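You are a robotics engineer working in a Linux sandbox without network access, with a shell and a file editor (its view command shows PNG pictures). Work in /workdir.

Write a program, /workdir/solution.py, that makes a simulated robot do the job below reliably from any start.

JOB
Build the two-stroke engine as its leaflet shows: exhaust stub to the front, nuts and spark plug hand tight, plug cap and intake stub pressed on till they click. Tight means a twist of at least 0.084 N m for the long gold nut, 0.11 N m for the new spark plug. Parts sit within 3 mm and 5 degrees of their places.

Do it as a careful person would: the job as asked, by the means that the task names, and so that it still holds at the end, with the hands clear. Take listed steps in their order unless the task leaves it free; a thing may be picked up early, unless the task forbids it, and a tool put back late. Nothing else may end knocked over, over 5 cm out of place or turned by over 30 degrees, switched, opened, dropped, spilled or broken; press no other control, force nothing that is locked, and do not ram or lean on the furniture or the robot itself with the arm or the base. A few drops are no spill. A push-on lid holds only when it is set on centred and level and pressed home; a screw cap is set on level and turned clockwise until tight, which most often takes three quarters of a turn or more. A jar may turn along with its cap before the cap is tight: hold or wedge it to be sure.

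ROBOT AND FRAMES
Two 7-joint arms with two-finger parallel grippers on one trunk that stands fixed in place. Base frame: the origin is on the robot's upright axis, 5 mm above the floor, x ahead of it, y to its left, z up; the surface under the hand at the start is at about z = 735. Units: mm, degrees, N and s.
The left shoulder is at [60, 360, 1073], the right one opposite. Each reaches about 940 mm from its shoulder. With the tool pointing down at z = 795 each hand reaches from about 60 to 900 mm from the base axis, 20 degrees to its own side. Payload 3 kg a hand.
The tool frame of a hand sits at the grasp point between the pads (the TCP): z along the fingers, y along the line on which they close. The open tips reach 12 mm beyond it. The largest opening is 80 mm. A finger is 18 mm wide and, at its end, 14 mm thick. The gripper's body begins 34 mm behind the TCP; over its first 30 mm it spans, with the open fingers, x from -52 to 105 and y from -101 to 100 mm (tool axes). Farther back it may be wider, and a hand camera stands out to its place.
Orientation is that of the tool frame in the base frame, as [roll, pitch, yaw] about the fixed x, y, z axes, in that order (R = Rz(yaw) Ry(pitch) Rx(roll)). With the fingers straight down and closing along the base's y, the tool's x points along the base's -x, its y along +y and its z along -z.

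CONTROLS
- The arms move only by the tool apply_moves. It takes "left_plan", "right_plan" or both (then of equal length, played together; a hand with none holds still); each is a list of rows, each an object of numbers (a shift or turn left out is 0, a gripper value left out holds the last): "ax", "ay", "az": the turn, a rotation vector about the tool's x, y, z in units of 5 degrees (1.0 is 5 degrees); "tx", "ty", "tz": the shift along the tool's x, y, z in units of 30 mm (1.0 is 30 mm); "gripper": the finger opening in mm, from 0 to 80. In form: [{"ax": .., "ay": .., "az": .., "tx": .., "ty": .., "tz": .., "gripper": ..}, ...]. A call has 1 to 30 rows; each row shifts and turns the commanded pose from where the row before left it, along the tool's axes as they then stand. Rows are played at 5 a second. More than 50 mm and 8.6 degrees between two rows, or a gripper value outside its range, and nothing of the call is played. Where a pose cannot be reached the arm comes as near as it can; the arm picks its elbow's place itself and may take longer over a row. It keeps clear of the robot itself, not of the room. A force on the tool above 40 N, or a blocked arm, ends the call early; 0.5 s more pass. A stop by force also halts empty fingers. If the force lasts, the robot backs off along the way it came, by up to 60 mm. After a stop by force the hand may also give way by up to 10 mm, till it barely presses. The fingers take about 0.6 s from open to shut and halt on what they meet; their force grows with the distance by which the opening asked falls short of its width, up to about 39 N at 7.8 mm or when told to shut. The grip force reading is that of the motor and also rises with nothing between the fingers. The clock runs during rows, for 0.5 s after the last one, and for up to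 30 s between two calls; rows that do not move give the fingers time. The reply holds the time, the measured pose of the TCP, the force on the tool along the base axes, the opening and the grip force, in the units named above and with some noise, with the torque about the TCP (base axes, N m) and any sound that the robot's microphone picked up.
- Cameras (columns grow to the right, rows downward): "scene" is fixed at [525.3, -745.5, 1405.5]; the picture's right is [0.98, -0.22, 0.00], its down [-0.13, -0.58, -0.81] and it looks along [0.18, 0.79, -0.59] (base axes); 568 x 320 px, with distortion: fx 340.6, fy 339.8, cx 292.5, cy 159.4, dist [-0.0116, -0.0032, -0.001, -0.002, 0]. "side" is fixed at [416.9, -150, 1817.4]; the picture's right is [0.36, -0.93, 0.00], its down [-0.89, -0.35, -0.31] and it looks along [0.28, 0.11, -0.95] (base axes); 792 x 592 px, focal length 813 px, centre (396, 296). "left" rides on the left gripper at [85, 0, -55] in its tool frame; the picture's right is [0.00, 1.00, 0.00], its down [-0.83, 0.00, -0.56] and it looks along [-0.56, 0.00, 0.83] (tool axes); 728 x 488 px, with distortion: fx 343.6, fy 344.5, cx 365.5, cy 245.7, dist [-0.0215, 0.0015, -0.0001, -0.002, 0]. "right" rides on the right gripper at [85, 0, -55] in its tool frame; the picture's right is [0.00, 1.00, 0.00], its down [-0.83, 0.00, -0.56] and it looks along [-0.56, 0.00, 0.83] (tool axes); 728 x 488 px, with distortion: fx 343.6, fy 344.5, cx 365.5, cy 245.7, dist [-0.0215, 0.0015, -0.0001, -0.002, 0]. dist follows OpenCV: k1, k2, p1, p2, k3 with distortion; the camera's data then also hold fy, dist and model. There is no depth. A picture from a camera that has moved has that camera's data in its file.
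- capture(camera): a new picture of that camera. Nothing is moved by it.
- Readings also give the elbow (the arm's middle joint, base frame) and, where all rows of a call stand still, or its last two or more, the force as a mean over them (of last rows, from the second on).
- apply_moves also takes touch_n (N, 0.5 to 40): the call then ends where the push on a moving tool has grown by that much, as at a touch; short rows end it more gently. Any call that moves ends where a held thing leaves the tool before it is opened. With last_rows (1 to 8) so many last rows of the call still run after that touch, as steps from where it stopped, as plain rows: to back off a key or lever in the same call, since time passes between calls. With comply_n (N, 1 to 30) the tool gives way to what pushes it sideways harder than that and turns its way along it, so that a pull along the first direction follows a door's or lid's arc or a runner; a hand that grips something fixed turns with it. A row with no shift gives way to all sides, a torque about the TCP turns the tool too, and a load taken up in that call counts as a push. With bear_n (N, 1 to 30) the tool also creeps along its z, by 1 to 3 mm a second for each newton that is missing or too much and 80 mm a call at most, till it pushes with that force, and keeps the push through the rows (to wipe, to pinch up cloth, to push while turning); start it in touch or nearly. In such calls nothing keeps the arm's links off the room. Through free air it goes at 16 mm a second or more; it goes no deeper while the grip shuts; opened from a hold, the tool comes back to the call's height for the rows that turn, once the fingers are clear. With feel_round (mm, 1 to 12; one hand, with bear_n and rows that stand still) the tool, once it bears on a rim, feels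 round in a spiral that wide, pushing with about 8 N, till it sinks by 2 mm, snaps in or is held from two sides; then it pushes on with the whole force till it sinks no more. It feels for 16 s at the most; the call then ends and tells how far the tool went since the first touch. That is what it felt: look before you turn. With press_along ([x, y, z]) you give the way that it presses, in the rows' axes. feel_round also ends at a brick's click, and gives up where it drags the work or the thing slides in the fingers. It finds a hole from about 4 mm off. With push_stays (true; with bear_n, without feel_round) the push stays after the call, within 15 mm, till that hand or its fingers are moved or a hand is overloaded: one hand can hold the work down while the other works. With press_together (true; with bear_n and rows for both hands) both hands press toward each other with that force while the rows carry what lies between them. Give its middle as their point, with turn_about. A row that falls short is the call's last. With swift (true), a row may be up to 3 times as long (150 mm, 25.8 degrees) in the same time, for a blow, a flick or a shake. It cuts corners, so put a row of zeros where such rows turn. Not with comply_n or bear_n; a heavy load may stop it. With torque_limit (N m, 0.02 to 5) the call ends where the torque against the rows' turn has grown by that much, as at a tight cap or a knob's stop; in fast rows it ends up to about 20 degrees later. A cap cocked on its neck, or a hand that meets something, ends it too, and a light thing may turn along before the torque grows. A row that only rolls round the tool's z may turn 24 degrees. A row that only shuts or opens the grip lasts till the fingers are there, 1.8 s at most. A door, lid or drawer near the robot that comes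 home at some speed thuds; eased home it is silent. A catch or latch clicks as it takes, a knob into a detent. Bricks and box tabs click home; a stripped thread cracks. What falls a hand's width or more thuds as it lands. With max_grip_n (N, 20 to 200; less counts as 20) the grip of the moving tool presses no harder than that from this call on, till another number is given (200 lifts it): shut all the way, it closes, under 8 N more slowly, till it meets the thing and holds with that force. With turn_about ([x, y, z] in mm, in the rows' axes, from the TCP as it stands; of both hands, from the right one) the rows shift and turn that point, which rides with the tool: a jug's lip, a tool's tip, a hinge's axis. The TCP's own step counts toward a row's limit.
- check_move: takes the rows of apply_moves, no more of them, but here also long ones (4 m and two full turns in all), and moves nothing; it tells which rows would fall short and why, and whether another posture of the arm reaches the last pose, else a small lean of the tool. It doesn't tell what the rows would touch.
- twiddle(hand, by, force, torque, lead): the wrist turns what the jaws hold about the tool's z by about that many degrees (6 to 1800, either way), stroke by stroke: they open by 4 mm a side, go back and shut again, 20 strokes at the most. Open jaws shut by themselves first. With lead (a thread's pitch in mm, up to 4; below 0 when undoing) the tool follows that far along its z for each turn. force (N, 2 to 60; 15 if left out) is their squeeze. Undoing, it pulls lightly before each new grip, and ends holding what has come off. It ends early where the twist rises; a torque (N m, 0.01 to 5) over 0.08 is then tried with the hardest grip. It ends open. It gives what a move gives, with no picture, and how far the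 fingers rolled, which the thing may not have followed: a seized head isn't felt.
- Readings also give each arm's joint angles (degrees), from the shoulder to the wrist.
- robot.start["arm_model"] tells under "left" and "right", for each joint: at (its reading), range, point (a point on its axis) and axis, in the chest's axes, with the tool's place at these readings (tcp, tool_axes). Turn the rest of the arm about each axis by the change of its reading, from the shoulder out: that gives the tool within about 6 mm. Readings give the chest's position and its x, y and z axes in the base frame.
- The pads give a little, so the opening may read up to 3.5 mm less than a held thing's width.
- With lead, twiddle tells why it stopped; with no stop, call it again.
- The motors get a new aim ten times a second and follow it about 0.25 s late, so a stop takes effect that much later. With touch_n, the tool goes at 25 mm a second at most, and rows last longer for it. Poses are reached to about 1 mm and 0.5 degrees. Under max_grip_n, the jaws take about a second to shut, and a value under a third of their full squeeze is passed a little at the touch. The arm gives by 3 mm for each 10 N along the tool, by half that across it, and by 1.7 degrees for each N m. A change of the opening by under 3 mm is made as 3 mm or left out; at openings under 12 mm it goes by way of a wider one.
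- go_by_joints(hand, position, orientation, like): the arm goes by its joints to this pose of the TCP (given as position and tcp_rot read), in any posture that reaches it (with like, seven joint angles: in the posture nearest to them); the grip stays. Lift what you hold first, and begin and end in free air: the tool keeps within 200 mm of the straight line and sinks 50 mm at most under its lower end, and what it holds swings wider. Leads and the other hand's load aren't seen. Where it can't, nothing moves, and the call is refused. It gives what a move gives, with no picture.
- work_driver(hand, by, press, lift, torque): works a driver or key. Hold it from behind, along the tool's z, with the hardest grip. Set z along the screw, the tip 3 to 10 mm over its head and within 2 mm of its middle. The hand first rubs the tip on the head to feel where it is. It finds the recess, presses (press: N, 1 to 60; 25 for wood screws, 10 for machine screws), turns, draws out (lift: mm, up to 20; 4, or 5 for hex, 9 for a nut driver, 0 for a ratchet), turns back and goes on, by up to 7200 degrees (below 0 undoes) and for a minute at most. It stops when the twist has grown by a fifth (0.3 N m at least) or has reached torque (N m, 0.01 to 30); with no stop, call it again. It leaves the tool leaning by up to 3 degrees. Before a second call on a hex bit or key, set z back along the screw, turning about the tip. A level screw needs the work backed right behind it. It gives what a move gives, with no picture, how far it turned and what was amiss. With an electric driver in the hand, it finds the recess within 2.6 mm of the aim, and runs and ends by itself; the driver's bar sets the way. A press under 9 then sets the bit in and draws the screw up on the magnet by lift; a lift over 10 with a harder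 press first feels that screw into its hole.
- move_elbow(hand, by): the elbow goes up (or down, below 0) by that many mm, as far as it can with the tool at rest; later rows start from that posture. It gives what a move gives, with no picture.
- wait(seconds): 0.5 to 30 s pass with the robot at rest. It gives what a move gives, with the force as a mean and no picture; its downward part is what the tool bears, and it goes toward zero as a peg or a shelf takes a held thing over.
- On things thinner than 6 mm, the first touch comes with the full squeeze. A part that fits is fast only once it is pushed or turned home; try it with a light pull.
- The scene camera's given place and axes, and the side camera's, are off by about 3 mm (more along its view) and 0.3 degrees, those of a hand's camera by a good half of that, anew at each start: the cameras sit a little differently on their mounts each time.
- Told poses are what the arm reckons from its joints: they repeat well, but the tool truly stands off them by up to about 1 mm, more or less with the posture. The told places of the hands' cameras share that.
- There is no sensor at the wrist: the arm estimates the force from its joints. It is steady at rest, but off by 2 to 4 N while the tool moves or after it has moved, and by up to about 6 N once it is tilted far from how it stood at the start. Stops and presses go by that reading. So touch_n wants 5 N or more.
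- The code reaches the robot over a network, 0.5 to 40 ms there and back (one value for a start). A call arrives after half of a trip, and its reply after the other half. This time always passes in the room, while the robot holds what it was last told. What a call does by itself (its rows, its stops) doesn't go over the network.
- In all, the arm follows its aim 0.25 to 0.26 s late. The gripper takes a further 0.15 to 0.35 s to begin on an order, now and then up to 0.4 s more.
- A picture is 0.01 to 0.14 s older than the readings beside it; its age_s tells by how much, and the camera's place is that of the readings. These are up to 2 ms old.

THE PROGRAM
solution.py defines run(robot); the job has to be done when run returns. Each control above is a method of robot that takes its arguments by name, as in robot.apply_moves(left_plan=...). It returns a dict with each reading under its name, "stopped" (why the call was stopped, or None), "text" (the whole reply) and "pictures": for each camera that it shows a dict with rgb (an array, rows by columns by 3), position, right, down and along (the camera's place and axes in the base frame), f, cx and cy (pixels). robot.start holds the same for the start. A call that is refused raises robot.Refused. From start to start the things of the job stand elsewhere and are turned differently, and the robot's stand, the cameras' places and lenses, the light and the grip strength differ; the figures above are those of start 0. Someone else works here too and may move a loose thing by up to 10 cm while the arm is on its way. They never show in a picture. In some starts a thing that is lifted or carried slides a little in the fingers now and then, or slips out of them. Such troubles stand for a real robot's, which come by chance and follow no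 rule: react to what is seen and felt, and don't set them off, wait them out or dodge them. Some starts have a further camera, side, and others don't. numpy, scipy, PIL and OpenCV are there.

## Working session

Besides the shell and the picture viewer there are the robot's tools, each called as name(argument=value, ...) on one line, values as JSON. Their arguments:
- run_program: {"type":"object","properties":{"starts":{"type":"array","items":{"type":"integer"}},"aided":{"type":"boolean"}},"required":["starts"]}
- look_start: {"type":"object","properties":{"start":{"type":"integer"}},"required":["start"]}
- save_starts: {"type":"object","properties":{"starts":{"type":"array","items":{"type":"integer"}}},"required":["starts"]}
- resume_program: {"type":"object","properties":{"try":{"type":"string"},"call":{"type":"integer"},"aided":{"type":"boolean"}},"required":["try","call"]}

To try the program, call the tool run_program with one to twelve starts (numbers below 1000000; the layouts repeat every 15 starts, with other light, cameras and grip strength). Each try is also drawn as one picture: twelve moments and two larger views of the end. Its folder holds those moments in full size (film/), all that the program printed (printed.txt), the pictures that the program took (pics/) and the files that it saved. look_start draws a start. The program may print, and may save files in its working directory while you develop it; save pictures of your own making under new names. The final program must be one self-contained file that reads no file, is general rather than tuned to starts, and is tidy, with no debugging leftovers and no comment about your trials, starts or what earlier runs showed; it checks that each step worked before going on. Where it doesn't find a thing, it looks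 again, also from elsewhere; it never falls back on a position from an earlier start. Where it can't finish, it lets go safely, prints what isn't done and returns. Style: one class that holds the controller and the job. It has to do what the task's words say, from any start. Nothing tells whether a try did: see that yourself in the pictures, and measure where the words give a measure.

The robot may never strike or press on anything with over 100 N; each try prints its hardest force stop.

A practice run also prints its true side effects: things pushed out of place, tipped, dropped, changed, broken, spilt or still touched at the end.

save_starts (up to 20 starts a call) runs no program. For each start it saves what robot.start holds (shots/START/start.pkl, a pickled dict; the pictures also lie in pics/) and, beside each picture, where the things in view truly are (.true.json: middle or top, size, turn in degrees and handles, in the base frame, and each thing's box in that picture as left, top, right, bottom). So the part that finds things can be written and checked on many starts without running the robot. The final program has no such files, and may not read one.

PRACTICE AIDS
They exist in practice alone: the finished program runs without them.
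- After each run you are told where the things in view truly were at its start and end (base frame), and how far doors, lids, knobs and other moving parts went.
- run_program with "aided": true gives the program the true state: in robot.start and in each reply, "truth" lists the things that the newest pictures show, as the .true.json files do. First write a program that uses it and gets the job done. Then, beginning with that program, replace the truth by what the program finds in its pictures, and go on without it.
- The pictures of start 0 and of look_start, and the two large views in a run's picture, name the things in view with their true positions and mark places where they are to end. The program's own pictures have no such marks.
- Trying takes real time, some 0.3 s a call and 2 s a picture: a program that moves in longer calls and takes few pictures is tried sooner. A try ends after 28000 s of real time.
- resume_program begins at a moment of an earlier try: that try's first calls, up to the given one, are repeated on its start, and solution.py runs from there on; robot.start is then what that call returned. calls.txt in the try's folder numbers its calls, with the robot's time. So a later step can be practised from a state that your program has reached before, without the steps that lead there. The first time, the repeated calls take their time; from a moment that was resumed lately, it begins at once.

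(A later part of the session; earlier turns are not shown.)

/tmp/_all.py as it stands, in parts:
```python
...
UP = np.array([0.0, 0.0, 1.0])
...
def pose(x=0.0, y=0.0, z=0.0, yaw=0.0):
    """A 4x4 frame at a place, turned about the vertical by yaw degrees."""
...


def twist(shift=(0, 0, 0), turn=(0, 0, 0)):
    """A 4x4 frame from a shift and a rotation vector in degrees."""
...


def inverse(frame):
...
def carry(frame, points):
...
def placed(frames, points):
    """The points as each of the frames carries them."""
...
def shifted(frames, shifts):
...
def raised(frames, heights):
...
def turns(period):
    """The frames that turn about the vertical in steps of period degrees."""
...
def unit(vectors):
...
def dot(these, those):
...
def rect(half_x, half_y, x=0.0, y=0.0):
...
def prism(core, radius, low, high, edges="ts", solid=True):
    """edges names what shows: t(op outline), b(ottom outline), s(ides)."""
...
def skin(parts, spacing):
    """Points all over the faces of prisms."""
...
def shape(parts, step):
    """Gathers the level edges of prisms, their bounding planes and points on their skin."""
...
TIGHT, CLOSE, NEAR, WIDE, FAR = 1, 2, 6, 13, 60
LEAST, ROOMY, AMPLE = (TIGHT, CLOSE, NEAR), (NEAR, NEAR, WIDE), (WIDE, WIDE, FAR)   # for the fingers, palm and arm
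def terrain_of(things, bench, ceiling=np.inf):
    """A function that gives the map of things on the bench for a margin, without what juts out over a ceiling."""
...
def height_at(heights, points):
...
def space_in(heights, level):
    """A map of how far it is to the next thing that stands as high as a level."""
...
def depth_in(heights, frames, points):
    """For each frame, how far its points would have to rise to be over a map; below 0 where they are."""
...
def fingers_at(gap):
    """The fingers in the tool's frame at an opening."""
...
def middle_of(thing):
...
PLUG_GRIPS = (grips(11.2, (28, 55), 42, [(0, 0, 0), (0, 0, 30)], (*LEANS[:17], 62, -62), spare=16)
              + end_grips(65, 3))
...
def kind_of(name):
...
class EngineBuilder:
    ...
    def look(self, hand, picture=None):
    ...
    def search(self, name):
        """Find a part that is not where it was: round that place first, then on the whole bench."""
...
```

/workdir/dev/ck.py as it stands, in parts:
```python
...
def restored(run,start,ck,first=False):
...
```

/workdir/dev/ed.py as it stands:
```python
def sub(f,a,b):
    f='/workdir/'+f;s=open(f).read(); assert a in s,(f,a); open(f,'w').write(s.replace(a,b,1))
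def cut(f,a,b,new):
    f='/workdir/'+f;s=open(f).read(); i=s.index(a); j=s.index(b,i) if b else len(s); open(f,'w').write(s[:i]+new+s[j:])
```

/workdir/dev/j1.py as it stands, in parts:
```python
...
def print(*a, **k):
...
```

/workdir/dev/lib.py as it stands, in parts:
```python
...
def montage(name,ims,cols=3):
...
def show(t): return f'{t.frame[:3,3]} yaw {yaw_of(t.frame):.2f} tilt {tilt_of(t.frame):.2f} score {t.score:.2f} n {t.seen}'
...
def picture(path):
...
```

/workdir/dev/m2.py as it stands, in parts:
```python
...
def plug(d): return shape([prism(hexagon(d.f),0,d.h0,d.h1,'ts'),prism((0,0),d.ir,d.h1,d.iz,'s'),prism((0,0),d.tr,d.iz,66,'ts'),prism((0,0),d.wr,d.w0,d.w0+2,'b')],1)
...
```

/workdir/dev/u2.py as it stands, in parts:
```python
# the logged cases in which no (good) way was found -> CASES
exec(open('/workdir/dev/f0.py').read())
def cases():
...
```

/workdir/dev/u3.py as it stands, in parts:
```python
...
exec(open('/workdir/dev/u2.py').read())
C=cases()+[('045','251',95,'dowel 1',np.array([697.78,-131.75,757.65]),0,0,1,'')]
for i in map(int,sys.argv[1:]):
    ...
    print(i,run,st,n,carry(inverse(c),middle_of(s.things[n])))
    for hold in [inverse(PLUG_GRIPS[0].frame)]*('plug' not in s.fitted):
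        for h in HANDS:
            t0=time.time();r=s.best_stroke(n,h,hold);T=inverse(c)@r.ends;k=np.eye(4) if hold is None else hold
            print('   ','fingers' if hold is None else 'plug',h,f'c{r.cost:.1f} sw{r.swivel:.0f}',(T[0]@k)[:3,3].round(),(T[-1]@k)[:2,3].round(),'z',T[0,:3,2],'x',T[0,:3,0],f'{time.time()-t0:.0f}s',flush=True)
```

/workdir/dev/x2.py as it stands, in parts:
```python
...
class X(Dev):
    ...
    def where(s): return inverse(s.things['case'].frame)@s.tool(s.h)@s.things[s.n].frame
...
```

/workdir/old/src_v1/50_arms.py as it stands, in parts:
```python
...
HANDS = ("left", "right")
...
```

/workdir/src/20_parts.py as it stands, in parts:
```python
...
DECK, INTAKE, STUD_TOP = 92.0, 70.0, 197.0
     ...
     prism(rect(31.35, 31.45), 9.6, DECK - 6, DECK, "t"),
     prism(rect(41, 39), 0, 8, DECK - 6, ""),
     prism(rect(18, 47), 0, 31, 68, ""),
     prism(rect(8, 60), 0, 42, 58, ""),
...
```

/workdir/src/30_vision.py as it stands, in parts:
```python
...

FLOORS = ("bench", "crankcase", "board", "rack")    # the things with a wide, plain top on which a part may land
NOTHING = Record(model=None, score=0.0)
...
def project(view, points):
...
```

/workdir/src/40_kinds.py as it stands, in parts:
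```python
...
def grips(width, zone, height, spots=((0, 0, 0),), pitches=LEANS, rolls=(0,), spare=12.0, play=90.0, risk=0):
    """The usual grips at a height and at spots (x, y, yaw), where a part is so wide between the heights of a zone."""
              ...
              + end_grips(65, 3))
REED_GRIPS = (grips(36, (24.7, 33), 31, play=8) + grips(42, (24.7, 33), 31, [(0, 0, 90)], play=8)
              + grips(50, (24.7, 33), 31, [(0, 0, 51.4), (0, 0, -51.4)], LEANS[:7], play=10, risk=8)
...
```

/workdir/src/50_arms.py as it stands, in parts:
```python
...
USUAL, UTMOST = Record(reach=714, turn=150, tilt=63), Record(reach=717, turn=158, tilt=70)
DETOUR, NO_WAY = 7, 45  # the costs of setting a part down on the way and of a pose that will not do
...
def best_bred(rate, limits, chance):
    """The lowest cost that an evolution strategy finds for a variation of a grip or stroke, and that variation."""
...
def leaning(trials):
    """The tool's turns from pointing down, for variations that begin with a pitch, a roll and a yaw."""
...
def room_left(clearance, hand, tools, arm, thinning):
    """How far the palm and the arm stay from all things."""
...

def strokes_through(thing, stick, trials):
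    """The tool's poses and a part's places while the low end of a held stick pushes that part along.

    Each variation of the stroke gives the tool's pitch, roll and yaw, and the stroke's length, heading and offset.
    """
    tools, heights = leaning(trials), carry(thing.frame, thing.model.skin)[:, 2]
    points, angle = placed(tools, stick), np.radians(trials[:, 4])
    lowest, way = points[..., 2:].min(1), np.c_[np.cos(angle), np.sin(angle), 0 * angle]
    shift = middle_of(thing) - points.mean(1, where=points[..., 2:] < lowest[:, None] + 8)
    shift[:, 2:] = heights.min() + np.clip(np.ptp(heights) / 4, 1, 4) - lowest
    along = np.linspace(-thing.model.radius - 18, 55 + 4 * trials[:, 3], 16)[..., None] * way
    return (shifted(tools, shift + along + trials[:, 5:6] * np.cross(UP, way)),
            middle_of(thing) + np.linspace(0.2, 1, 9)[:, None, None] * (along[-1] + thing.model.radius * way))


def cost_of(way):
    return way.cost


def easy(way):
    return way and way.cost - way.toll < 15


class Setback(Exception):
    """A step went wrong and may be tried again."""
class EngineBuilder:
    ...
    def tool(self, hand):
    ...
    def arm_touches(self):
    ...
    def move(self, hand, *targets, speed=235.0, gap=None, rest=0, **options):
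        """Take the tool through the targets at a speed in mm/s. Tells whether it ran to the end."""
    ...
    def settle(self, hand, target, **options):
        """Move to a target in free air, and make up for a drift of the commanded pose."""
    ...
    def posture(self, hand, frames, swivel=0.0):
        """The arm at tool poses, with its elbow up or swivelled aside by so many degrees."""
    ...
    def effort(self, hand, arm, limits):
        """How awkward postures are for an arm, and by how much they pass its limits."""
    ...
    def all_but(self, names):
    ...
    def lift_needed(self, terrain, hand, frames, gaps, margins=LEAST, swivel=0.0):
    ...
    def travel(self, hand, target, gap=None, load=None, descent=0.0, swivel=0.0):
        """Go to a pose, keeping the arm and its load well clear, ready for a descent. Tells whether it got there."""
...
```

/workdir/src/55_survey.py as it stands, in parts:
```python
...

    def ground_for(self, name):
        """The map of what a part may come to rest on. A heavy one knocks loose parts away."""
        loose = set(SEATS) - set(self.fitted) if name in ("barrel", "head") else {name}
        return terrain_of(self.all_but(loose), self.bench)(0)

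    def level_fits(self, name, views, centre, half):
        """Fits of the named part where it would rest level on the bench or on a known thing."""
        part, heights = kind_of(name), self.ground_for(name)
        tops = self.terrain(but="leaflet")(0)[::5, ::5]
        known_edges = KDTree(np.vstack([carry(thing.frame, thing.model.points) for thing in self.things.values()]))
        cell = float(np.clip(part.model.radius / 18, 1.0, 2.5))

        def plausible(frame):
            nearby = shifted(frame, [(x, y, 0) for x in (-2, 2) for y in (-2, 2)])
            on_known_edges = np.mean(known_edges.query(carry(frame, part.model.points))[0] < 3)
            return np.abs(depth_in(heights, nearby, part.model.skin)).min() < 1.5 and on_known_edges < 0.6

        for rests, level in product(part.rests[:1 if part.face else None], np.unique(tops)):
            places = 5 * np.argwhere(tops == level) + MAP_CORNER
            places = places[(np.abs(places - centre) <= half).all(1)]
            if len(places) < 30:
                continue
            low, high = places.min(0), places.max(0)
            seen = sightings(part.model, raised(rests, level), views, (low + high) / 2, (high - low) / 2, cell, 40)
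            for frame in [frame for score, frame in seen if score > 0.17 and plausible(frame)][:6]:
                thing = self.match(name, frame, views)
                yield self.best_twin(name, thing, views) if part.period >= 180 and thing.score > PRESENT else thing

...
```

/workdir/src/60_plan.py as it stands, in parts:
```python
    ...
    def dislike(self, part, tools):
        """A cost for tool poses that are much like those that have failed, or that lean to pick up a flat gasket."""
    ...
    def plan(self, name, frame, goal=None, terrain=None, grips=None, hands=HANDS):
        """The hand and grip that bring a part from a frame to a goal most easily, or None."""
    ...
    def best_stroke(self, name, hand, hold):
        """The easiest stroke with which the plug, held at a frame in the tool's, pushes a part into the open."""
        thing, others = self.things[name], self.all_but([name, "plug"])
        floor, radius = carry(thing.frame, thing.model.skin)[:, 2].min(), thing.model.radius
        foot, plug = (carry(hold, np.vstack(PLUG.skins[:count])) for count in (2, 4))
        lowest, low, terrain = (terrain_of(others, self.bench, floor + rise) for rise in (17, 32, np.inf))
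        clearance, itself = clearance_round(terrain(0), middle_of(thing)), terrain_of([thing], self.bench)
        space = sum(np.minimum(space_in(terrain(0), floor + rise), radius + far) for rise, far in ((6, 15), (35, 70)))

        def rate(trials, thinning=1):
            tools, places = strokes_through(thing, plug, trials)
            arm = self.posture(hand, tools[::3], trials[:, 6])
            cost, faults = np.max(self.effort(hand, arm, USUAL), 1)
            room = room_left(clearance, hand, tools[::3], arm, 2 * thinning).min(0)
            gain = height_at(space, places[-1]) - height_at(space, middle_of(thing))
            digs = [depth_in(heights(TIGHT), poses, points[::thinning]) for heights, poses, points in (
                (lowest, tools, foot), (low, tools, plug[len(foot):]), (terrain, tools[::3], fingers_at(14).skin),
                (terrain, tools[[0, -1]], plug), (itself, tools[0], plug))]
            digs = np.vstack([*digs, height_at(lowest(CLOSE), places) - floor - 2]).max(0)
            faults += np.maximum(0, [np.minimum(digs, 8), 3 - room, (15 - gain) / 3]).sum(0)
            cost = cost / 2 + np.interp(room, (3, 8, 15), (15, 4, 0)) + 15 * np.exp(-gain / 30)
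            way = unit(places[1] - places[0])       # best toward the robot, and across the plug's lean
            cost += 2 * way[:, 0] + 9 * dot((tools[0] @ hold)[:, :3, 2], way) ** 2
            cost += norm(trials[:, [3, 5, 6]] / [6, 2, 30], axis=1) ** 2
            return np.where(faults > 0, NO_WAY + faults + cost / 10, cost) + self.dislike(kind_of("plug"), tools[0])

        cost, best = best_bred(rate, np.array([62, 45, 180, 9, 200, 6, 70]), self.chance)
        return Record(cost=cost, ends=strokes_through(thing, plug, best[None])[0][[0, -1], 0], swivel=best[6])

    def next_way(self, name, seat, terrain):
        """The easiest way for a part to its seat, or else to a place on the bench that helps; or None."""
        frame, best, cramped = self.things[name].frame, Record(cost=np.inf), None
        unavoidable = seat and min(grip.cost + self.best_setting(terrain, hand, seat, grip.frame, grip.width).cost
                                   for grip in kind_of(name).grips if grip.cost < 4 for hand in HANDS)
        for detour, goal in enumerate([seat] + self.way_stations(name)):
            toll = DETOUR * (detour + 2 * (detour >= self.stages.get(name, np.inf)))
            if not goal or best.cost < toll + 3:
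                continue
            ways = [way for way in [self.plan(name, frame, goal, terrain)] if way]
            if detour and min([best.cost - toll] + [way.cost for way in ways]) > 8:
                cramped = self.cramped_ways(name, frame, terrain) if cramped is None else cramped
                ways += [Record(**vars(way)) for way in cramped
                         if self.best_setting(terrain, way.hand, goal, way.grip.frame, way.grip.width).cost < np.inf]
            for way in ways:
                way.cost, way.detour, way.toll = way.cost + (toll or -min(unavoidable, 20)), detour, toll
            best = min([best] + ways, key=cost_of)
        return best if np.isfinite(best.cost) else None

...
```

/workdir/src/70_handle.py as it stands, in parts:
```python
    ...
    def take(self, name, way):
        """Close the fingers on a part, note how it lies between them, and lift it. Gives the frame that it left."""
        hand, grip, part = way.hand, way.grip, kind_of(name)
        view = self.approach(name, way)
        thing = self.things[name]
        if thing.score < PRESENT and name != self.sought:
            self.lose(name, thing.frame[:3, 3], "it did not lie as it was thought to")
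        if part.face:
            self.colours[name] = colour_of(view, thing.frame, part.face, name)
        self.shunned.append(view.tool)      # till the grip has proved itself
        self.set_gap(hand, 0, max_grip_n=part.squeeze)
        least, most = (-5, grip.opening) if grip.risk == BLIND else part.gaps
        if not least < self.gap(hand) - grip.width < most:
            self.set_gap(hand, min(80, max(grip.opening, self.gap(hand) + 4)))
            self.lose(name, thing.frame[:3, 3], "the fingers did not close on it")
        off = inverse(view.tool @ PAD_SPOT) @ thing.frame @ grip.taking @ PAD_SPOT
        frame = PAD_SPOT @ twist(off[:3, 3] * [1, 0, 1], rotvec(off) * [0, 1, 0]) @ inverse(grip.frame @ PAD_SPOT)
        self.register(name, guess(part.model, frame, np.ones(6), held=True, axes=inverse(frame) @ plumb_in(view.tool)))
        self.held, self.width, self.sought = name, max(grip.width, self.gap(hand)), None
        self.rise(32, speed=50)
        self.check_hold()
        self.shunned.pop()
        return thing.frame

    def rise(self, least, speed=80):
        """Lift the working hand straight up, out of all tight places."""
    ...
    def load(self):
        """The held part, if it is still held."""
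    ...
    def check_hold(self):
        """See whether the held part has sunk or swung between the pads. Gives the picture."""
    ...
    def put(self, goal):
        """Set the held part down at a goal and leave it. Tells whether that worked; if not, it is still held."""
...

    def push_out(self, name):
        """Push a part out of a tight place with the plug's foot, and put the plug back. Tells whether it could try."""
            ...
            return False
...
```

View /workdir/view/a.png

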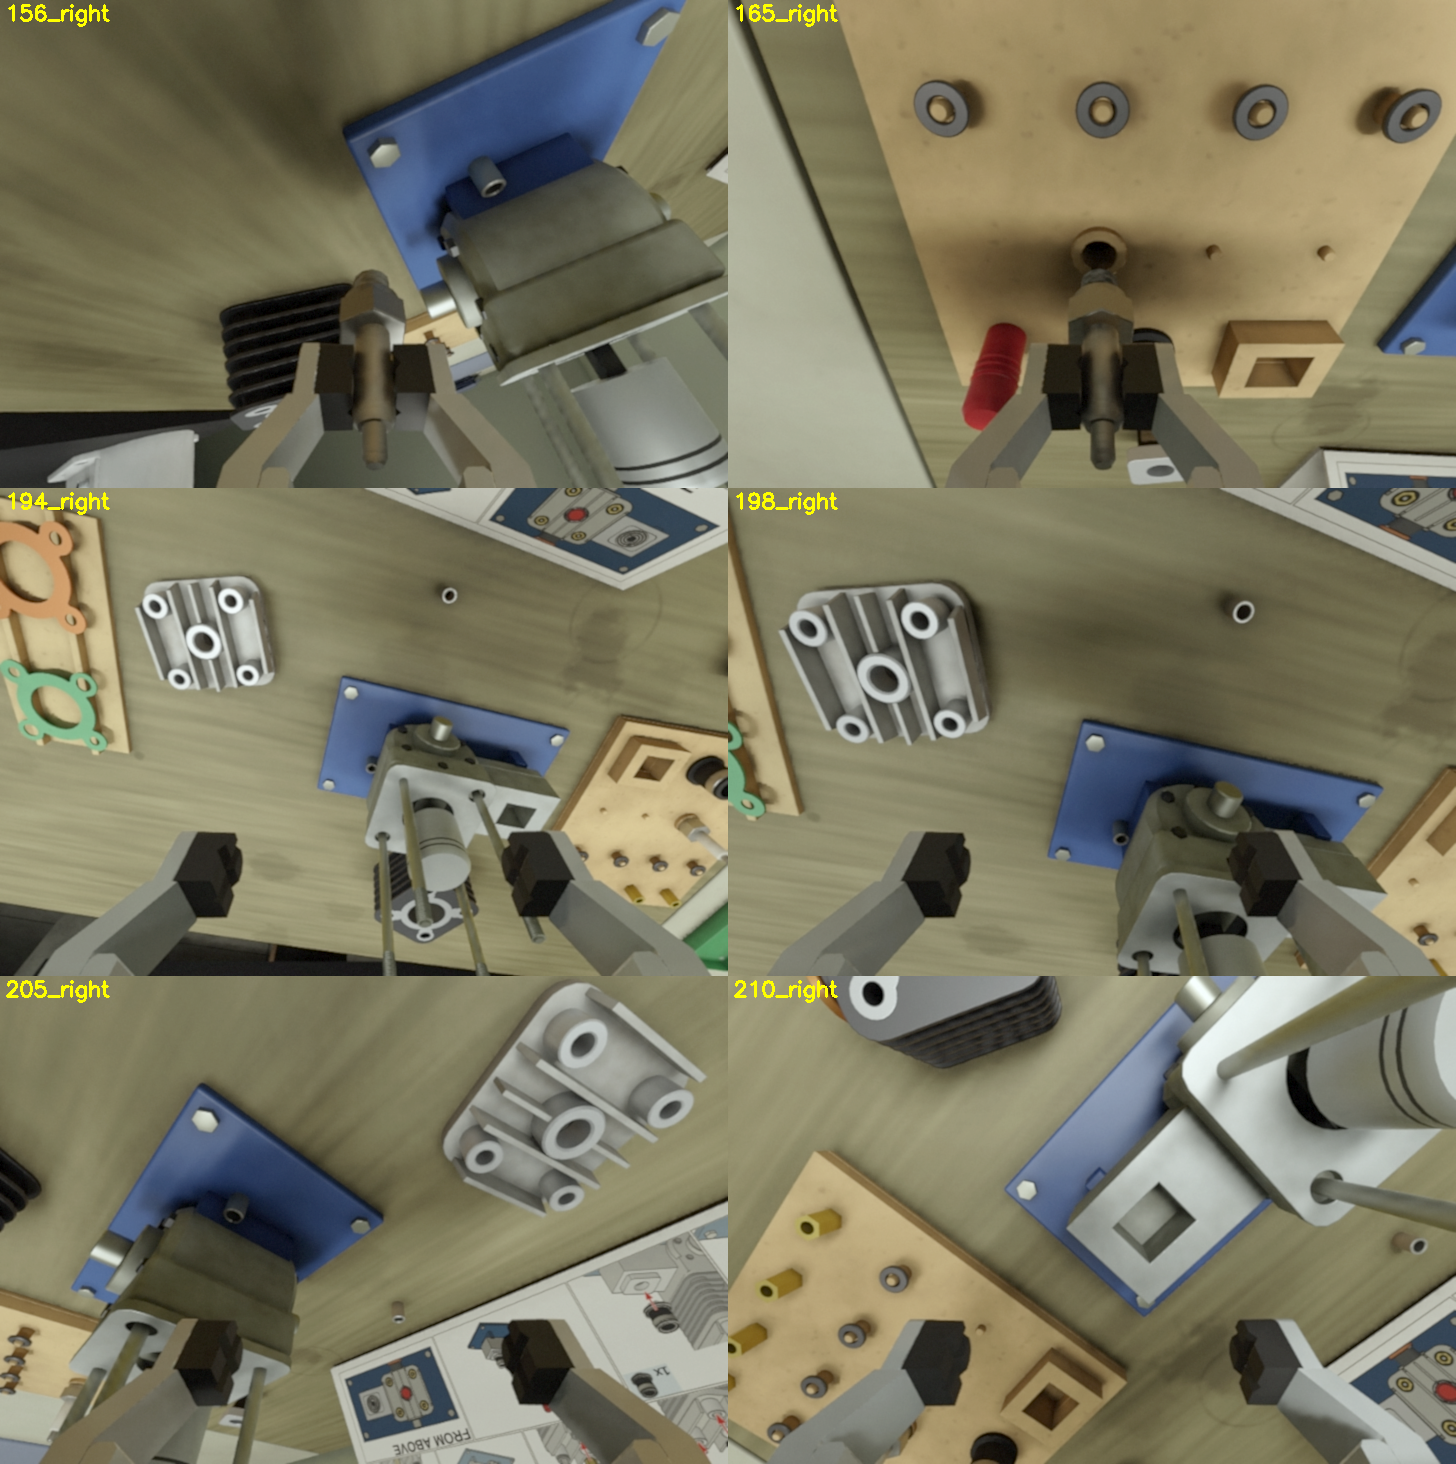

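```bash
cd /workdir && export OMP_NUM_THREADS=1; cat > dev/u4.py <<'E'
exec(open('/workdir/dev/f0.py').read())
s=restored('047','251',149);c=s.things['crankcase'].frame;ims=[]
for n in ['156_right','198_right','205_right']:
    v=s.look('right',picture(f'/workdir/runs/047_start251/pics/{n}.png'))
    g=np.dstack(np.mgrid[-70:-10:.125,-55:55:.125]);P=project(v,carry(c,np.dstack([g,np.full(g.shape[:2],7.8)]).reshape(-1,3))).reshape(*g.shape).astype('f4')
    im=cv2.remap(v.rgb[...,::-1].copy(),P[...,0],P[...,1],cv2.INTER_CUBIC);im=np.uint8(255*(im/255.)**.5)
    for x in (-50,-40,-30,-20): cv2.line(im,(0,(x+70)*8),(60,(x+70)*8),(0,255,255));cv2.putText(im,str(x),(62,(x+70)*8),0,.5,(0,255,255))
    for y in range(-40,41,10): cv2.line(im,((y+55)*8,0),((y+55)*8,20),(0,255,255));cv2.putText(im,str(y),((y+55)*8,32),0,.5,(0,255,255))
    ims.append(im[:400])
montage('a',ims,1)
E
python dev/u4.py; sed -n '/^def sightings/,/^def best_views/p' src/30_vision.py | head -50
```

```text
def sightings(model, frames, views, centre, half, cell, most):
    """The likeliest poses of a shape within half mm of a centre: one of the frames, shifted level."""
    xs, ys = (middle + cell * np.arange(-8 * int(reach / cell / 8 + 2), 8 * int(reach / cell / 8 + 2))
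              for middle, reach in zip(centre, np.add(half, model.radius)))
    grid = np.dstack(np.meshgrid(xs, ys))
    fields, size = {}, int((model.radius + norm(model.middle)) / cell) + 2
    best, which = np.zeros(grid.shape[:2], np.float32), np.zeros(grid.shape[:2], int)
    for index, frame in enumerate(frames):
        eye = carry(inverse(frame), frame[:3, 3] + 3000 * UP)
        points, tangents = edges_from(model, eye)
        tangents = tangents @ frame[:3, :3].T
        keep = (np.abs(tangents[:, 2]) < 0.8) & ~hidden_by(model.solids, points, eye)
        levels = np.round(carry(frame, points)[:, 2] / 3)
        keep &= (levels[:, None] == levels[keep]).mean(1) > 0.07
        points, levels, (tx, ty) = carry(frame, points[keep]), levels[keep], unit(tangents[keep, :2]).T
        facing = (ty - 1j * tx) ** 2
        lengthwise = (facing * facing.sum().conjugate()).real > 0
        cells, scores = np.round(points[:, 1::-1] / cell).astype(int) + size, []
        for group in (lengthwise == value for value in np.unique(lengthwise)):
            scores.append(np.zeros(grid.shape[:2], np.float32))
            for level in np.unique(levels[group]):
                if level not in fields:
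                    fields[level] = cv2.split(edge_field(views, grid, points[levels == level, 2].mean()))
                chosen = group & (levels == level)
                for field, weights in zip(fields[level], (facing.real, facing.imag)):
                    kernel = np.zeros((2 * size + 1,) * 2, np.float32)
                    np.add.at(kernel, tuple(cells[chosen].T), weights[chosen] / group.sum())
                    scores[-1] += cv2.filter2D(field, -1, kernel, borderType=cv2.BORDER_CONSTANT)
        score = np.sqrt(np.maximum(scores[0], 0) * np.maximum(scores[-1], 0))
        which[score > best] = index
        best = np.maximum(best, score)
    peaks = (best == cv2.dilate(best, np.ones((7, 7)))) & (best > 0.1) & (np.abs(grid - centre) <= half).all(2)
    order = np.argsort(-best[peaks])[:most]
    return [(score, shifted(frames[index], (*place, 0)))
            for score, index, place in zip(best[peaks][order], which[peaks][order], grid[peaks][order])]
```

View /workdir/view/a.png

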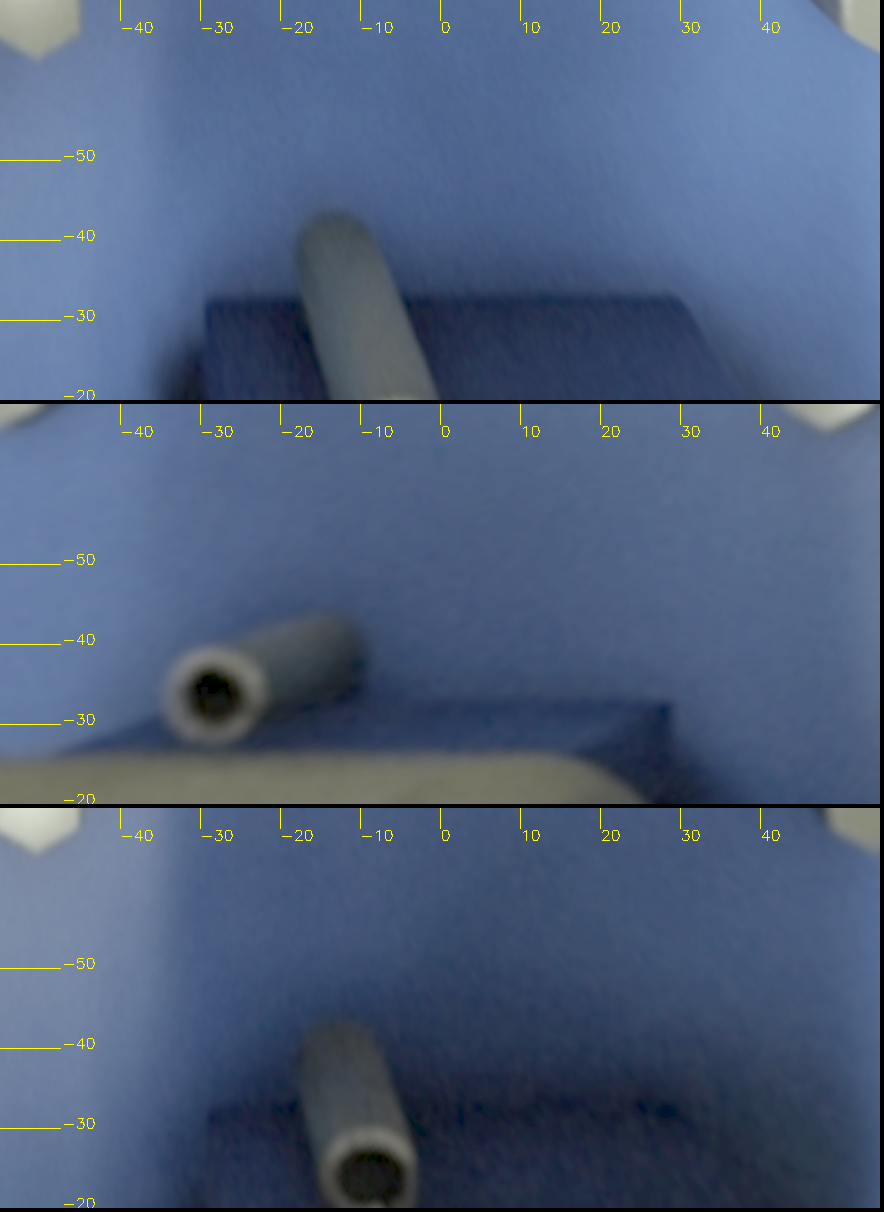

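```bash
cd /workdir && export OMP_NUM_THREADS=1 && python - <<'E'
exec(open('dev/ed.py').read())
sub('src/20_parts.py','''     prism(rect(41, 39), 0, 8, DECK - 6, ""),
''','''     prism(rect(33, 36), 0, 8, 30, ""),
     prism(rect(41, 39), 0, 30, DECK - 6, ""),
''')
cut('src/50_arms.py','def strokes_through','def cost_of','''def strokes_through(thing, stick, trials):
    """The tool's poses while the low end of a held stick sweeps through a part, and two ways that the part may slide.

    Each variation of the stroke gives the tool's pitch, roll and yaw, and the stroke's length, heading and offset.
    """
    tools, middle, body = leaning(trials), middle_of(thing), carry(thing.frame, thing.model.skin)
    radius, floor, height = norm((body - middle)[:, :2], axis=1).max(), body[:, 2].min(), np.ptp(body[:, 2])
    points, angles = placed(tools, stick), np.radians(trials[:, 4:5] + np.arange(0, 360, 18))
    sides = np.dstack([np.cos(angles), np.sin(angles), 0 * angles])
    way, lowest = sides[:, 0], points[..., 2:].min(1)
    shift = middle - points.mean(1, where=points[..., 2:] < lowest[:, None] + 8) + trials[:, 5:6] * np.cross(UP, way)
    shift[:, 2:] = floor + np.clip(height / 6, 1, 3) - lowest
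    extent = (points @ sides.swapaxes(1, 2)).max(1, where=(points + shift[:, None])[..., 2:] < floor + height + 1,
                                                 initial=-np.inf)
    shifts = shift + np.linspace(-radius - 22, 45 + 4 * trials[:, 3], 16)[..., None] * way
    places = [middle + np.multiply.outer((-1.5, 1.5), np.cross(UP, way))]
    for shift in shifts:
        depths = extent + radius - dot((places[-1] - shift)[..., None, :], sides)
        outward = sides[np.arange(len(trials)), depths.argmin(-1)]
        places.append(places[-1] + np.maximum(0, depths.min(-1))[..., None] * outward)
    return shifted(tools, shifts), np.array(places)


''')
sub('src/60_plan.py','''gain = height_at(space, places[-1]) - height''','''gain = height_at(space, places[-1]).min(0) - height''')
sub('src/60_plan.py','''height_at(lowest(CLOSE), places) - floor - 2]''','''*height_at(lowest(CLOSE), places) - floor - 2]''')
sub('src/60_plan.py','''            way = unit(places[1] - places[0])       # best toward the robot, and across the plug's lean
            cost += 2 * way[:, 0] + 9 * dot((tools[0] @ hold)[:, :3, 2], way) ** 2
            cost += norm(trials[:, [3, 5, 6]] / [6, 2, 30], axis=1) ** 2
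''','''            cost += norm(trials[:, [3, 5, 6]] / [9, 9, 30], axis=1) ** 2 + np.cos(np.radians(trials[:, 4]))
''')
sub('src/60_plan.py','[62, 45, 180, 9, 200, 6, 70]','[62, 45, 180, 9, 200, 12, 70]')
sub('src/60_plan.py','15 * np.exp(-gain / 30)','25 * np.exp(-gain / 30)')
sub('src/55_survey.py','''    def ground_for(self, name):''','''    def ground_for(self, name, ceiling=np.inf):''')
sub('src/55_survey.py','''terrain_of(self.all_but(loose), self.bench)(0)''','''terrain_of(self.all_but(loose), self.bench, ceiling)(0)''')
sub('src/55_survey.py','''        part, heights = kind_of(name), self.ground_for(name)
        tops =''','''        part, grounds = kind_of(name), (self.ground_for(name), self.ground_for(name, self.bench + 28))
        tops =''')
sub('src/55_survey.py','''            return np.abs(depth_in(heights, nearby, part.model.skin)).min() < 1.5 and on_known_edges < 0.6''',
'''            depths = [depth_in(heights, nearby, part.model.skin) for heights in grounds]
            return np.abs(depths).min() < 1.5 and on_known_edges < 0.6''')
sub('dev/u3.py',"0,0,1,'')]","0,0,1,''),('045','251',95,'dowel 1',carry(pose(680.18,-177.44,749.83,-104),(-38.3,-13.5,7.8)),0,0,1,'')]\n_st=strokes_through\ndef strokes_through(*a):\n    global LAST;LAST=_st(*a);return LAST")
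sub('dev/u3.py',"'z',T[0,:3,2],'x',T[0,:3,0]","'z',T[0,:3,2],'part',carry(inverse(c),LAST[1][-1,:,0])[:,:2].round().tolist()")
E
(python dev/u3.py 36 37 26 1 > /tmp/a.txt 2>&1 &  python dev/u3.py 21 9 10 15 > /tmp/b.txt 2>&1; wait); cat /tmp/a.txt /tmp/b.txt
python - <<'E'
exec(open('/workdir/dev/f0.py').read())
s=restored('047','251',149);c=s.things['crankcase'].frame
V=[s.look('right',picture(f'/workdir/runs/047_start251/pics/{n}_right.png')) for n in (183,187,194)]
for t in sorted(s.level_fits('dowel 1',V,s.missing['dowel 1'][:2],(190,190)),key=lambda t:-t.score)[:4]: print(carry(inverse(c),t.frame[:3,3]),show(t))
E
```

```text
36 045 251 dowel 1 [-48.59   6.05  15.32]
    plug left c53.2 sw-1 [-19.  23.  16.] [-92. -19.] z [ 0.79  0.34 -0.52] part [[-122.0, -35.0], [-121.0, -38.0]] 18s
    plug right c53.3 sw17 [-19.  23.  16.] [-91. -21.] z [ 0.8   0.34 -0.5 ] part [[-122.0, -36.0], [-120.0, -39.0]] 19s
37 045 251 dowel 1 [-38.3  -13.48  15.3 ]
    plug left c52.6 sw1 [-48.  15.  14.] [-46. -58.] z [ 0.56  0.3  -0.77] part [[-37.0, -14.0], [-37.0, -13.0]] 20s
    plug right c52.6 sw-11 [-48.  15.  14.] [-49. -65.] z [ 0.54  0.33 -0.78] part [[-38.0, -14.0], [-37.0, -13.0]] 20s
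26 037 212 nut 1 [ 18.25 -50.49  17.87]
    plug left c12.5 sw4 [ 45. -41.  17.] [-48. -60.] z [-0.4   0.72 -0.57] part [[-61.0, -65.0], [-60.0, -68.0]] 19s
    plug right c53.8 sw-10 [ -8. -44.  17.] [ 57. -47.] z [ 0.34  0.81 -0.47] part [[71.0, -54.0], [71.0, -51.0]] 20s
1 030 13 washer 1 [ 31.83 -78.13   1.52]
    plug left c5.1 sw2 [  2. -68.   4.] [ 75. -94.] z [-0.28  0.49 -0.83] part [[89.0, -100.0], [90.0, -97.0]] 19s
    plug right c5.9 sw-8 [  2. -68.   3.] [ 71. -92.] z [-0.22  0.37 -0.9 ] part [[85.0, -98.0], [86.0, -95.0]] 19s
21 033 5 nut 3 [ 72.9  -37.86  16.68]
    plug left c53.3 sw5 [74. -6. 15.] [ 46. -86.] z [-0.61  0.43 -0.67] part [[47.0, -109.0], [50.0, -110.0]] 20s
    plug right c53.3 sw11 [74. -7. 15.] [ 42. -90.] z [-0.75  0.22 -0.63] part [[44.0, -108.0], [47.0, -109.0]] 19s
9 030 8 nut 1 [ 68.45 -50.35  14.56]
    plug left c13.2 sw-20 [ 98. -35.  12.] [ 21. -59.] z [-0.41  0.24 -0.88] part [[41.0, -82.0], [47.0, -80.0]] 21s
    plug right c11.8 sw-20 [ 36. -48.  14.] [140. -36.] z [ 0.27  0.63 -0.73] part [[113.0, -72.0], [120.0, -71.0]] 20s
10 030 8 copper [ -38.37 -116.57   11.31]
    plug left c3.4 sw5 [-45. -44.  13.] [ -33. -158.] z [ 0.4   0.22 -0.89] part [[-30.0, -214.0], [-27.0, -214.0]] 20s
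    plug right c3.5 sw-2 [-47. -43.  14.] [ -34. -159.] z [-0.1   0.59 -0.8 ] part [[-28.0, -215.0], [-25.0, -215.0]] 20s
15 033 0 reed [ 26.23 129.99  16.51]
    plug left c14.4 sw-11 [-18. 134.   6.] [ 58. 125.] z [ 0.64 -0.11 -0.76] part [[87.0, 121.0], [87.0, 124.0]] 21s
    plug right c21.2 sw26 [-24. 128.   6.] [ 32. 139.] z [-0.57  0.13 -0.81] part [[78.0, 121.0], [79.0, 125.0]] 21s
[-39.   -12.58   7.84] [ 677.39 -136.55  757.67] yaw -0.00 tilt 0.00 score 0.73 n 194
[ 99.02 -11.34  75.3 ] [ 645.26 -270.78  825.12] yaw -11.43 tilt 90.00 score 0.52 n 96
[-11.08 -16.54 144.16] [ 666.81 -162.69  893.99] yaw 122.96 tilt 90.00 score 0.43 n 221
[  50.29 -114.73   67.02] [ 556.7  -198.52  816.86] yaw 86.25 tilt 90.00 score 0.41 n 211
```

```bash
cd /workdir && export OMP_NUM_THREADS=1 && python - <<'E'
exec(open('dev/ed.py').read())
sub('src/50_arms.py','45 + 4 * trials[:, 3], 16)','45 + 4 * trials[:, 3], 13)')
cut('src/60_plan.py','        def rate(trials, thinning=1):','    def next_way(self','''        def rate(trials, thinning=1):
            tools, places = strokes_through(thing, plug, trials)
            ends = tools[[0, -1]] @ drawn_back
            stages = np.vstack([tools[::4], ends])
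            arm = self.posture(hand, stages, trials[:, 6])
            cost, faults = np.max(self.effort(hand, arm, USUAL), 1)
            room = room_left(clearance, hand, stages, arm, 2 * thinning).min(0)
            gain = height_at(space, places[-1]).min(0) - height_at(space, middle_of(thing))
            digs = [depth_in(heights(TIGHT), poses, points[::min(thinning, 5)]) for heights, poses, points in (
                (lowest, tools, foot), (low, tools, plug[len(foot):]), (terrain, stages, fingers_at(14).skin[::3]),
                (terrain, ends, plug), (itself, tools[0], plug))]
            faults += np.clip(np.vstack([*digs, height_at(lowest(CLOSE), places[:, 0]) - floor - 2]), 0, 1).sum(0)
            faults += np.maximum(0, [3 - room, (15 - gain) / 2]).sum(0)
            cost = cost / 2 + np.interp(room, (3, 8, 15), (15, 4, 0)) + 25 * np.exp(-gain / 30)
            cost += norm(trials[:, [3, 5, 6]] / [9, 9, 30], axis=1) ** 2 + np.cos(np.radians(trials[:, 4]))
            return np.where(faults > 0, NO_WAY + faults + cost / 10, cost) + self.dislike(kind_of("plug"), ends[0])

        cost, best = best_bred(rate, np.array([62, 45, 180, 9, 200, 12, 70]), self.chance)
        start, *_, end = strokes_through(thing, plug, best[None])[0][:, 0]
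        return Record(cost=cost, poses=np.array([start @ drawn_back, start, end, end @ drawn_back]), swivel=best[6])

''')
sub('src/60_plan.py','''        lowest, low, terrain =''','''        drawn_back = twist(25 * hold[:3, 2])    # the plug goes in and out lengthwise, to get under what juts out
        lowest, low, terrain =''')
sub('dev/u3.py','r.ends','r.poses[1:3]')
sub('dev/u3.py',"[inverse(PLUG_GRIPS[0].frame)]","[inverse(raised(PLUG_GRIPS[0].frame,z)) for z in (0,8)]")
E
(python dev/u3.py 36 37 26 > /tmp/a.txt 2>&1 &  python dev/u3.py 21 6 32 > /tmp/b.txt 2>&1; wait); cat /tmp/a.txt /tmp/b.txt
```

```text
36 045 251 dowel 1 [-48.59   6.05  15.32]
    plug left c7.5 sw10 [-46. -20.  13.] [-45.  83.] z [ 0.51  0.25 -0.82] part [[-47.0, 95.0], [-50.0, 95.0]] 22s
    plug right c7.0 sw-6 [-41. -18.  15.] [-50.  68.] z [ 0.71  0.43 -0.55] part [[-55.0, 79.0], [-58.0, 78.0]] 22s
    plug left c5.8 sw-8 [-42. -19.  15.] [-54.  86.] z [ 0.67  0.32 -0.67] part [[-58.0, 97.0], [-61.0, 97.0]] 21s
    plug right c6.6 sw-9 [-46. -20.  13.] [-46.  87.] z [ 0.49  0.33 -0.81] part [[-47.0, 98.0], [-50.0, 98.0]] 22s
37 045 251 dowel 1 [-38.3  -13.48  15.3 ]
    plug left c55.1 sw-3 [-46.  15.  13.] [-48. -56.] z [ 0.56  0.19 -0.81] part [[-37.0, -14.0], [-37.0, -14.0]] 18s
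    plug right c55.1 sw-12 [-50.  14.  14.] [-43. -59.] z [ 0.6   0.23 -0.77] part [[-38.0, -14.0], [-37.0, -13.0]] 18s
    plug left c55.1 sw-9 [-49.  14.  13.] [-43. -72.] z [ 0.51  0.17 -0.84] part [[-37.0, -14.0], [-37.0, -13.0]] 18s
    plug right c55.1 sw-16 [-50.  14.  14.] [-40. -64.] z [ 0.57  0.35 -0.75] part [[-37.0, -14.0], [-37.0, -13.0]] 17s
26 037 212 nut 1 [ 18.25 -50.49  17.87]
    plug left c6.4 sw27 [ 43. -38.  16.] [-33. -63.] z [-0.49  0.64 -0.6 ] part [[-45.0, -69.0], [-44.0, -72.0]] 18s
    plug right c11.1 sw-8 [ -9. -46.  17.] [ 50. -45.] z [ 0.28  0.78 -0.56] part [[64.0, -52.0], [64.0, -49.0]] 20s
    plug left c4.2 sw2 [ 44. -39.  16.] [-46. -63.] z [-0.43  0.64 -0.63] part [[-58.0, -70.0], [-58.0, -72.0]] 20s
    plug right c7.1 sw-9 [ -8. -45.  17.] [ 54. -48.] z [ 0.36  0.8  -0.49] part [[67.0, -54.0], [67.0, -51.0]] 21s
21 033 5 nut 3 [ 72.9  -37.86  16.68]
    plug left c50.4 sw-19 [ 41. -27.  14.] [134. -68.] z [-0.64  0.28 -0.71] part [[166.0, -80.0], [167.0, -78.0]] 20s
    plug right c50.3 sw-19 [ 44. -24.  14.] [119. -63.] z [-0.46  0.4  -0.79] part [[145.0, -77.0], [146.0, -75.0]] 19s
    plug left c49.5 sw43 [ 46. -20.  14.] [130. -65.] z [-0.41  0.51 -0.76] part [[154.0, -83.0], [156.0, -80.0]] 21s
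    plug right c48.6 sw-36 [ 43. -26.  14.] [130. -69.] z [-0.5   0.34 -0.8 ] part [[156.0, -81.0], [158.0, -79.0]] 23s
6 030 4 dowel 1 [ 70.32 -42.36  15.47]
    plug left c46.3 sw12 [ 46. -25.  14.] [132. -73.] z [-0.34  0.58 -0.74] part [[151.0, -89.0], [153.0, -87.0]] 19s
    plug right c18.0 sw66 [ 41. -42.  13.] [127. -37.] z [-0.5   0.26 -0.82] part [[150.0, -39.0], [150.0, -36.0]] 21s
    plug left c12.8 sw-24 [ 41. -42.  13.] [116. -35.] z [-0.47  0.32 -0.82] part [[101.0, -58.0], [139.0, -34.0]] 20s
    plug right c12.0 sw44 [ 42. -44.  12.] [123. -39.] z [-0.42  0.16 -0.89] part [[145.0, -38.0], [145.0, -35.0]] 19s
32 041 236 dowel 2 [-48.89  20.24  15.25]
    plug left c6.0 sw3 [-45.  -6.  14.] [-48.  82.] z [ 0.55  0.31 -0.78] part [[-50.0, 94.0], [-53.0, 94.0]] 20s
    plug right c6.0 sw-8 [-45.  -6.  13.] [-48.  90.] z [ 0.52  0.3  -0.8 ] part [[-50.0, 101.0], [-53.0, 101.0]] 21s
    plug left c5.4 sw10 [-41.  -4.  15.] [-53.  77.] z [ 0.71  0.45 -0.54] part [[-57.0, 88.0], [-60.0, 88.0]] 19s
    plug right c5.7 sw-3 [-45.  -6.  14.] [-47.  89.] z [ 0.51  0.37 -0.78] part [[-49.0, 100.0], [-52.0, 100.0]] 20s
```

```bash
cd /workdir && export OMP_NUM_THREADS=1 && python - <<'E'
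exec(open('dev/ed.py').read())
sub('src/50_arms.py','def strokes_through(thing, stick, trials):','def strokes_through(thing, stick, space, trials):')
sub('src/50_arms.py','''    for shift in shifts:
        depths = extent + radius - dot((places[-1] - shift)[..., None, :], sides)
        outward = sides[np.arange(len(trials)), depths.argmin(-1)]
        places.append(places[-1] + np.maximum(0, depths.min(-1))[..., None] * outward)
    return shifted(tools, shifts), np.array(places)
''','''    for shift in shifts:        # the part gives way by the shortest step that no wall bars
        steps = np.maximum(0, extent + radius - dot(places - shift, sides))[..., None]
        barred = height_at(space, places + steps * sides) < min(radius, height_at(space, middle)) - 1
        places = np.take_along_axis(places + steps * sides, (steps + 99 * barred[..., None]).argmin(2)[..., None], 2)
    return shifted(tools, shifts), places[:, :, 0]
''')
sub('src/50_arms.py','''    places = [middle + np.multiply.outer((-1.5, 1.5), np.cross(UP, way))]''','''    places = middle + np.multiply.outer((-2, 2), np.cross(UP, way)[:, None])''')
sub('src/50_arms.py','and two ways that the part may slide.','and two places where it may end.')
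sub('src/60_plan.py','''            tools, places = strokes_through(thing, plug, trials)''','''            tools, places = strokes(trials)''')
sub('src/60_plan.py','''strokes_through(thing, plug, best[None])''','''strokes(best[None])''')
sub('src/60_plan.py','''
        def rate(trials, thinning=1):''','''        strokes = partial(strokes_through, thing, plug, space_in(lowest(0), floor + 2))

        def rate(trials, thinning=1):''')
sub('src/60_plan.py','places[-1]).min(0)','places).min(0)')
sub('src/60_plan.py','''np.vstack([*digs, height_at(lowest(CLOSE), places[:, 0]) - floor - 2])''','np.vstack(digs)')
sub('src/60_plan.py','** 2 + np.cos(np.radians','** 2 + 3 * np.cos(np.radians')
sub('src/40_kinds.py','''REED_GRIPS = ''','''STICK_GRIPS = grips(11.2, (28, 55), 49, [(0, 0, 0), (0, 0, 30)], (0, 45, -45, 62, -62), spare=16)
REED_GRIPS = ''')
sub('dev/u3.py',"[inverse(raised(PLUG_GRIPS[0].frame,z)) for z in (0,8)]","[inverse(STICK_GRIPS[0].frame)]")
sub('dev/u3.py',"LAST[1][-1,:,0]","LAST[1][:,0]")
cut('src/70_handle.py','    def push_out','        self.check_hold()\n        if not self.put(home)','''    def sweep(self, name):
        """Make a stroke at a part with the held plug."""
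        held, hand = self.load(), self.hand
        stroke = self.best_stroke(name, hand, held.frame)
        height = max(50, self.lift_needed(self.terrain(), hand, stroke.poses[0], [0], ROOMY, stroke.swivel) + 8)
        over = raised(stroke.poses[0], height)
        if stroke.cost > NO_WAY or not self.travel(hand, over, load=held, descent=height, swivel=stroke.swivel):
            return
        self.shunned.append(stroke.poses[0])
        self.check_hold()
        for target, speed in zip(stroke.poses @ twist((held.frame - self.load().frame)[:3, 3]), (20, 10, 12, 20)):
            self.settle(hand, target, speed=speed, touch_n=7)
            if norm(self.tool(hand)[:3, 3] - target[:3, 3]) > 3 or self.arm_touches():
                self.move(hand, self.aim[hand] @ twist(25 * held.frame[:3, 2]), speed=20, touch_n=9)
                break
        self.rise(32, speed=50)

    def push_out(self, name):
        """Push a part out of a tight place with the plug's foot, and put the plug back. Tells whether it could try."""
        if "plug" in [name, *self.fitted]:
            return False
        if "plug" in self.missing:
            self.search("plug")
        ways = [self.plan("plug", self.things["plug"].frame, grips=STICK_GRIPS, hands=[hand]) for hand in HANDS]
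        costs = [self.best_stroke(name, way.hand, inverse(way.grip.frame)).cost if way else np.inf for way in ways]
        if not (ways := [(cost + way.cost, way) for cost, way in zip(costs, ways) if cost < NO_WAY]):
            return False
        frame = self.take("plug", min(ways, key=lambda choice: choice[0])[1])
        home = Record(frames=frame @ turns(30), depth=13.0, drop=4, base=None, least_drop=0.0)
        self.sweep(name)
''')
sub('dev/j1.py','r.ends','r.poses[1:3]')
E
awk 'length>120' src/*.py; (python dev/u3.py 36 37 26 1 10 > /tmp/a.txt 2>&1 &  python dev/u3.py 21 6 32 9 18 > /tmp/b.txt 2>&1; wait); cat /tmp/a.txt /tmp/b.txt
```

```text
36 045 251 dowel 1 [-48.59   6.05  15.32]
Traceback (most recent call last):
  File "/workdir/dev/u3.py", line 14, in <module>
    t0=time.time();r=s.best_stroke(n,h,hold);T=inverse(c)@r.poses[1:3];k=np.eye(4) if hold is None else hold
                     ~~~~~~~~~~~~~^^^^^^^^^^
  File "/tmp/_all.py", line 1646, in best_stroke
    cost, best = best_bred(rate, np.array([62, 45, 180, 9, 200, 12, 70]), self.chance)
                 ~~~~~~~~~^^^^^^^^^^^^^^^^^^^^^^^^^^^^^^^^^^^^^^^^^^^^^^^^^^^^^^^^^^^^
  File "/tmp/_all.py", line 945, in best_bred
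    best = np.vstack(batches)[np.argsort(np.ravel([rate(batch, thinning=31) for batch in batches]))[:200]]
                                                   ~~~~^^^^^^^^^^^^^^^^^^^^
  File "/tmp/_all.py", line 1630, in rate
    tools, places = strokes(trials)
                    ~~~~~~~^^^^^^^^
  File "/workdir/dev/u3.py", line 6, in strokes_through
    global LAST;LAST=_st(*a);return LAST
                     ~~~^^^^
  File "/tmp/_all.py", line 992, in strokes_through
    steps = np.maximum(0, extent + radius - dot(places - shift, sides))[..., None]
                                            ~~~^^^^^^^^^^^^^^^^^^^^^^^
  File "/tmp/_all.py", line 96, in dot
    return (these * those).sum(-1)
            ~~~~~~^~~~~~~
ValueError: operands could not be broadcast together with shapes (2,3000,3000,3) (3000,20,3) 
21 033 5 nut 3 [ 72.9  -37.86  16.68]
Traceback (most recent call last):
  File "/workdir/dev/u3.py", line 14, in <module>
    t0=time.time();r=s.best_stroke(n,h,hold);T=inverse(c)@r.poses[1:3];k=np.eye(4) if hold is None else hold
                     ~~~~~~~~~~~~~^^^^^^^^^^
  File "/tmp/_all.py", line 1646, in best_stroke
    cost, best = best_bred(rate, np.array([62, 45, 180, 9, 200, 12, 70]), self.chance)
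                 ~~~~~~~~~^^^^^^^^^^^^^^^^^^^^^^^^^^^^^^^^^^^^^^^^^^^^^^^^^^^^^^^^^^^^
  File "/tmp/_all.py", line 945, in best_bred
    best = np.vstack(batches)[np.argsort(np.ravel([rate(batch, thinning=31) for batch in batches]))[:200]]
                                                   ~~~~^^^^^^^^^^^^^^^^^^^^
  File "/tmp/_all.py", line 1630, in rate
    tools, places = strokes(trials)
                    ~~~~~~~^^^^^^^^
  File "/workdir/dev/u3.py", line 6, in strokes_through
    global LAST;LAST=_st(*a);return LAST
                     ~~~^^^^
  File "/tmp/_all.py", line 992, in strokes_through
    steps = np.maximum(0, extent + radius - dot(places - shift, sides))[..., None]
                                            ~~~^^^^^^^^^^^^^^^^^^^^^^^
  File "/tmp/_all.py", line 96, in dot
    return (these * those).sum(-1)
            ~~~~~~^~~~~~~
ValueError: operands could not be broadcast together with shapes (2,3000,3000,3) (3000,20,3) 
```

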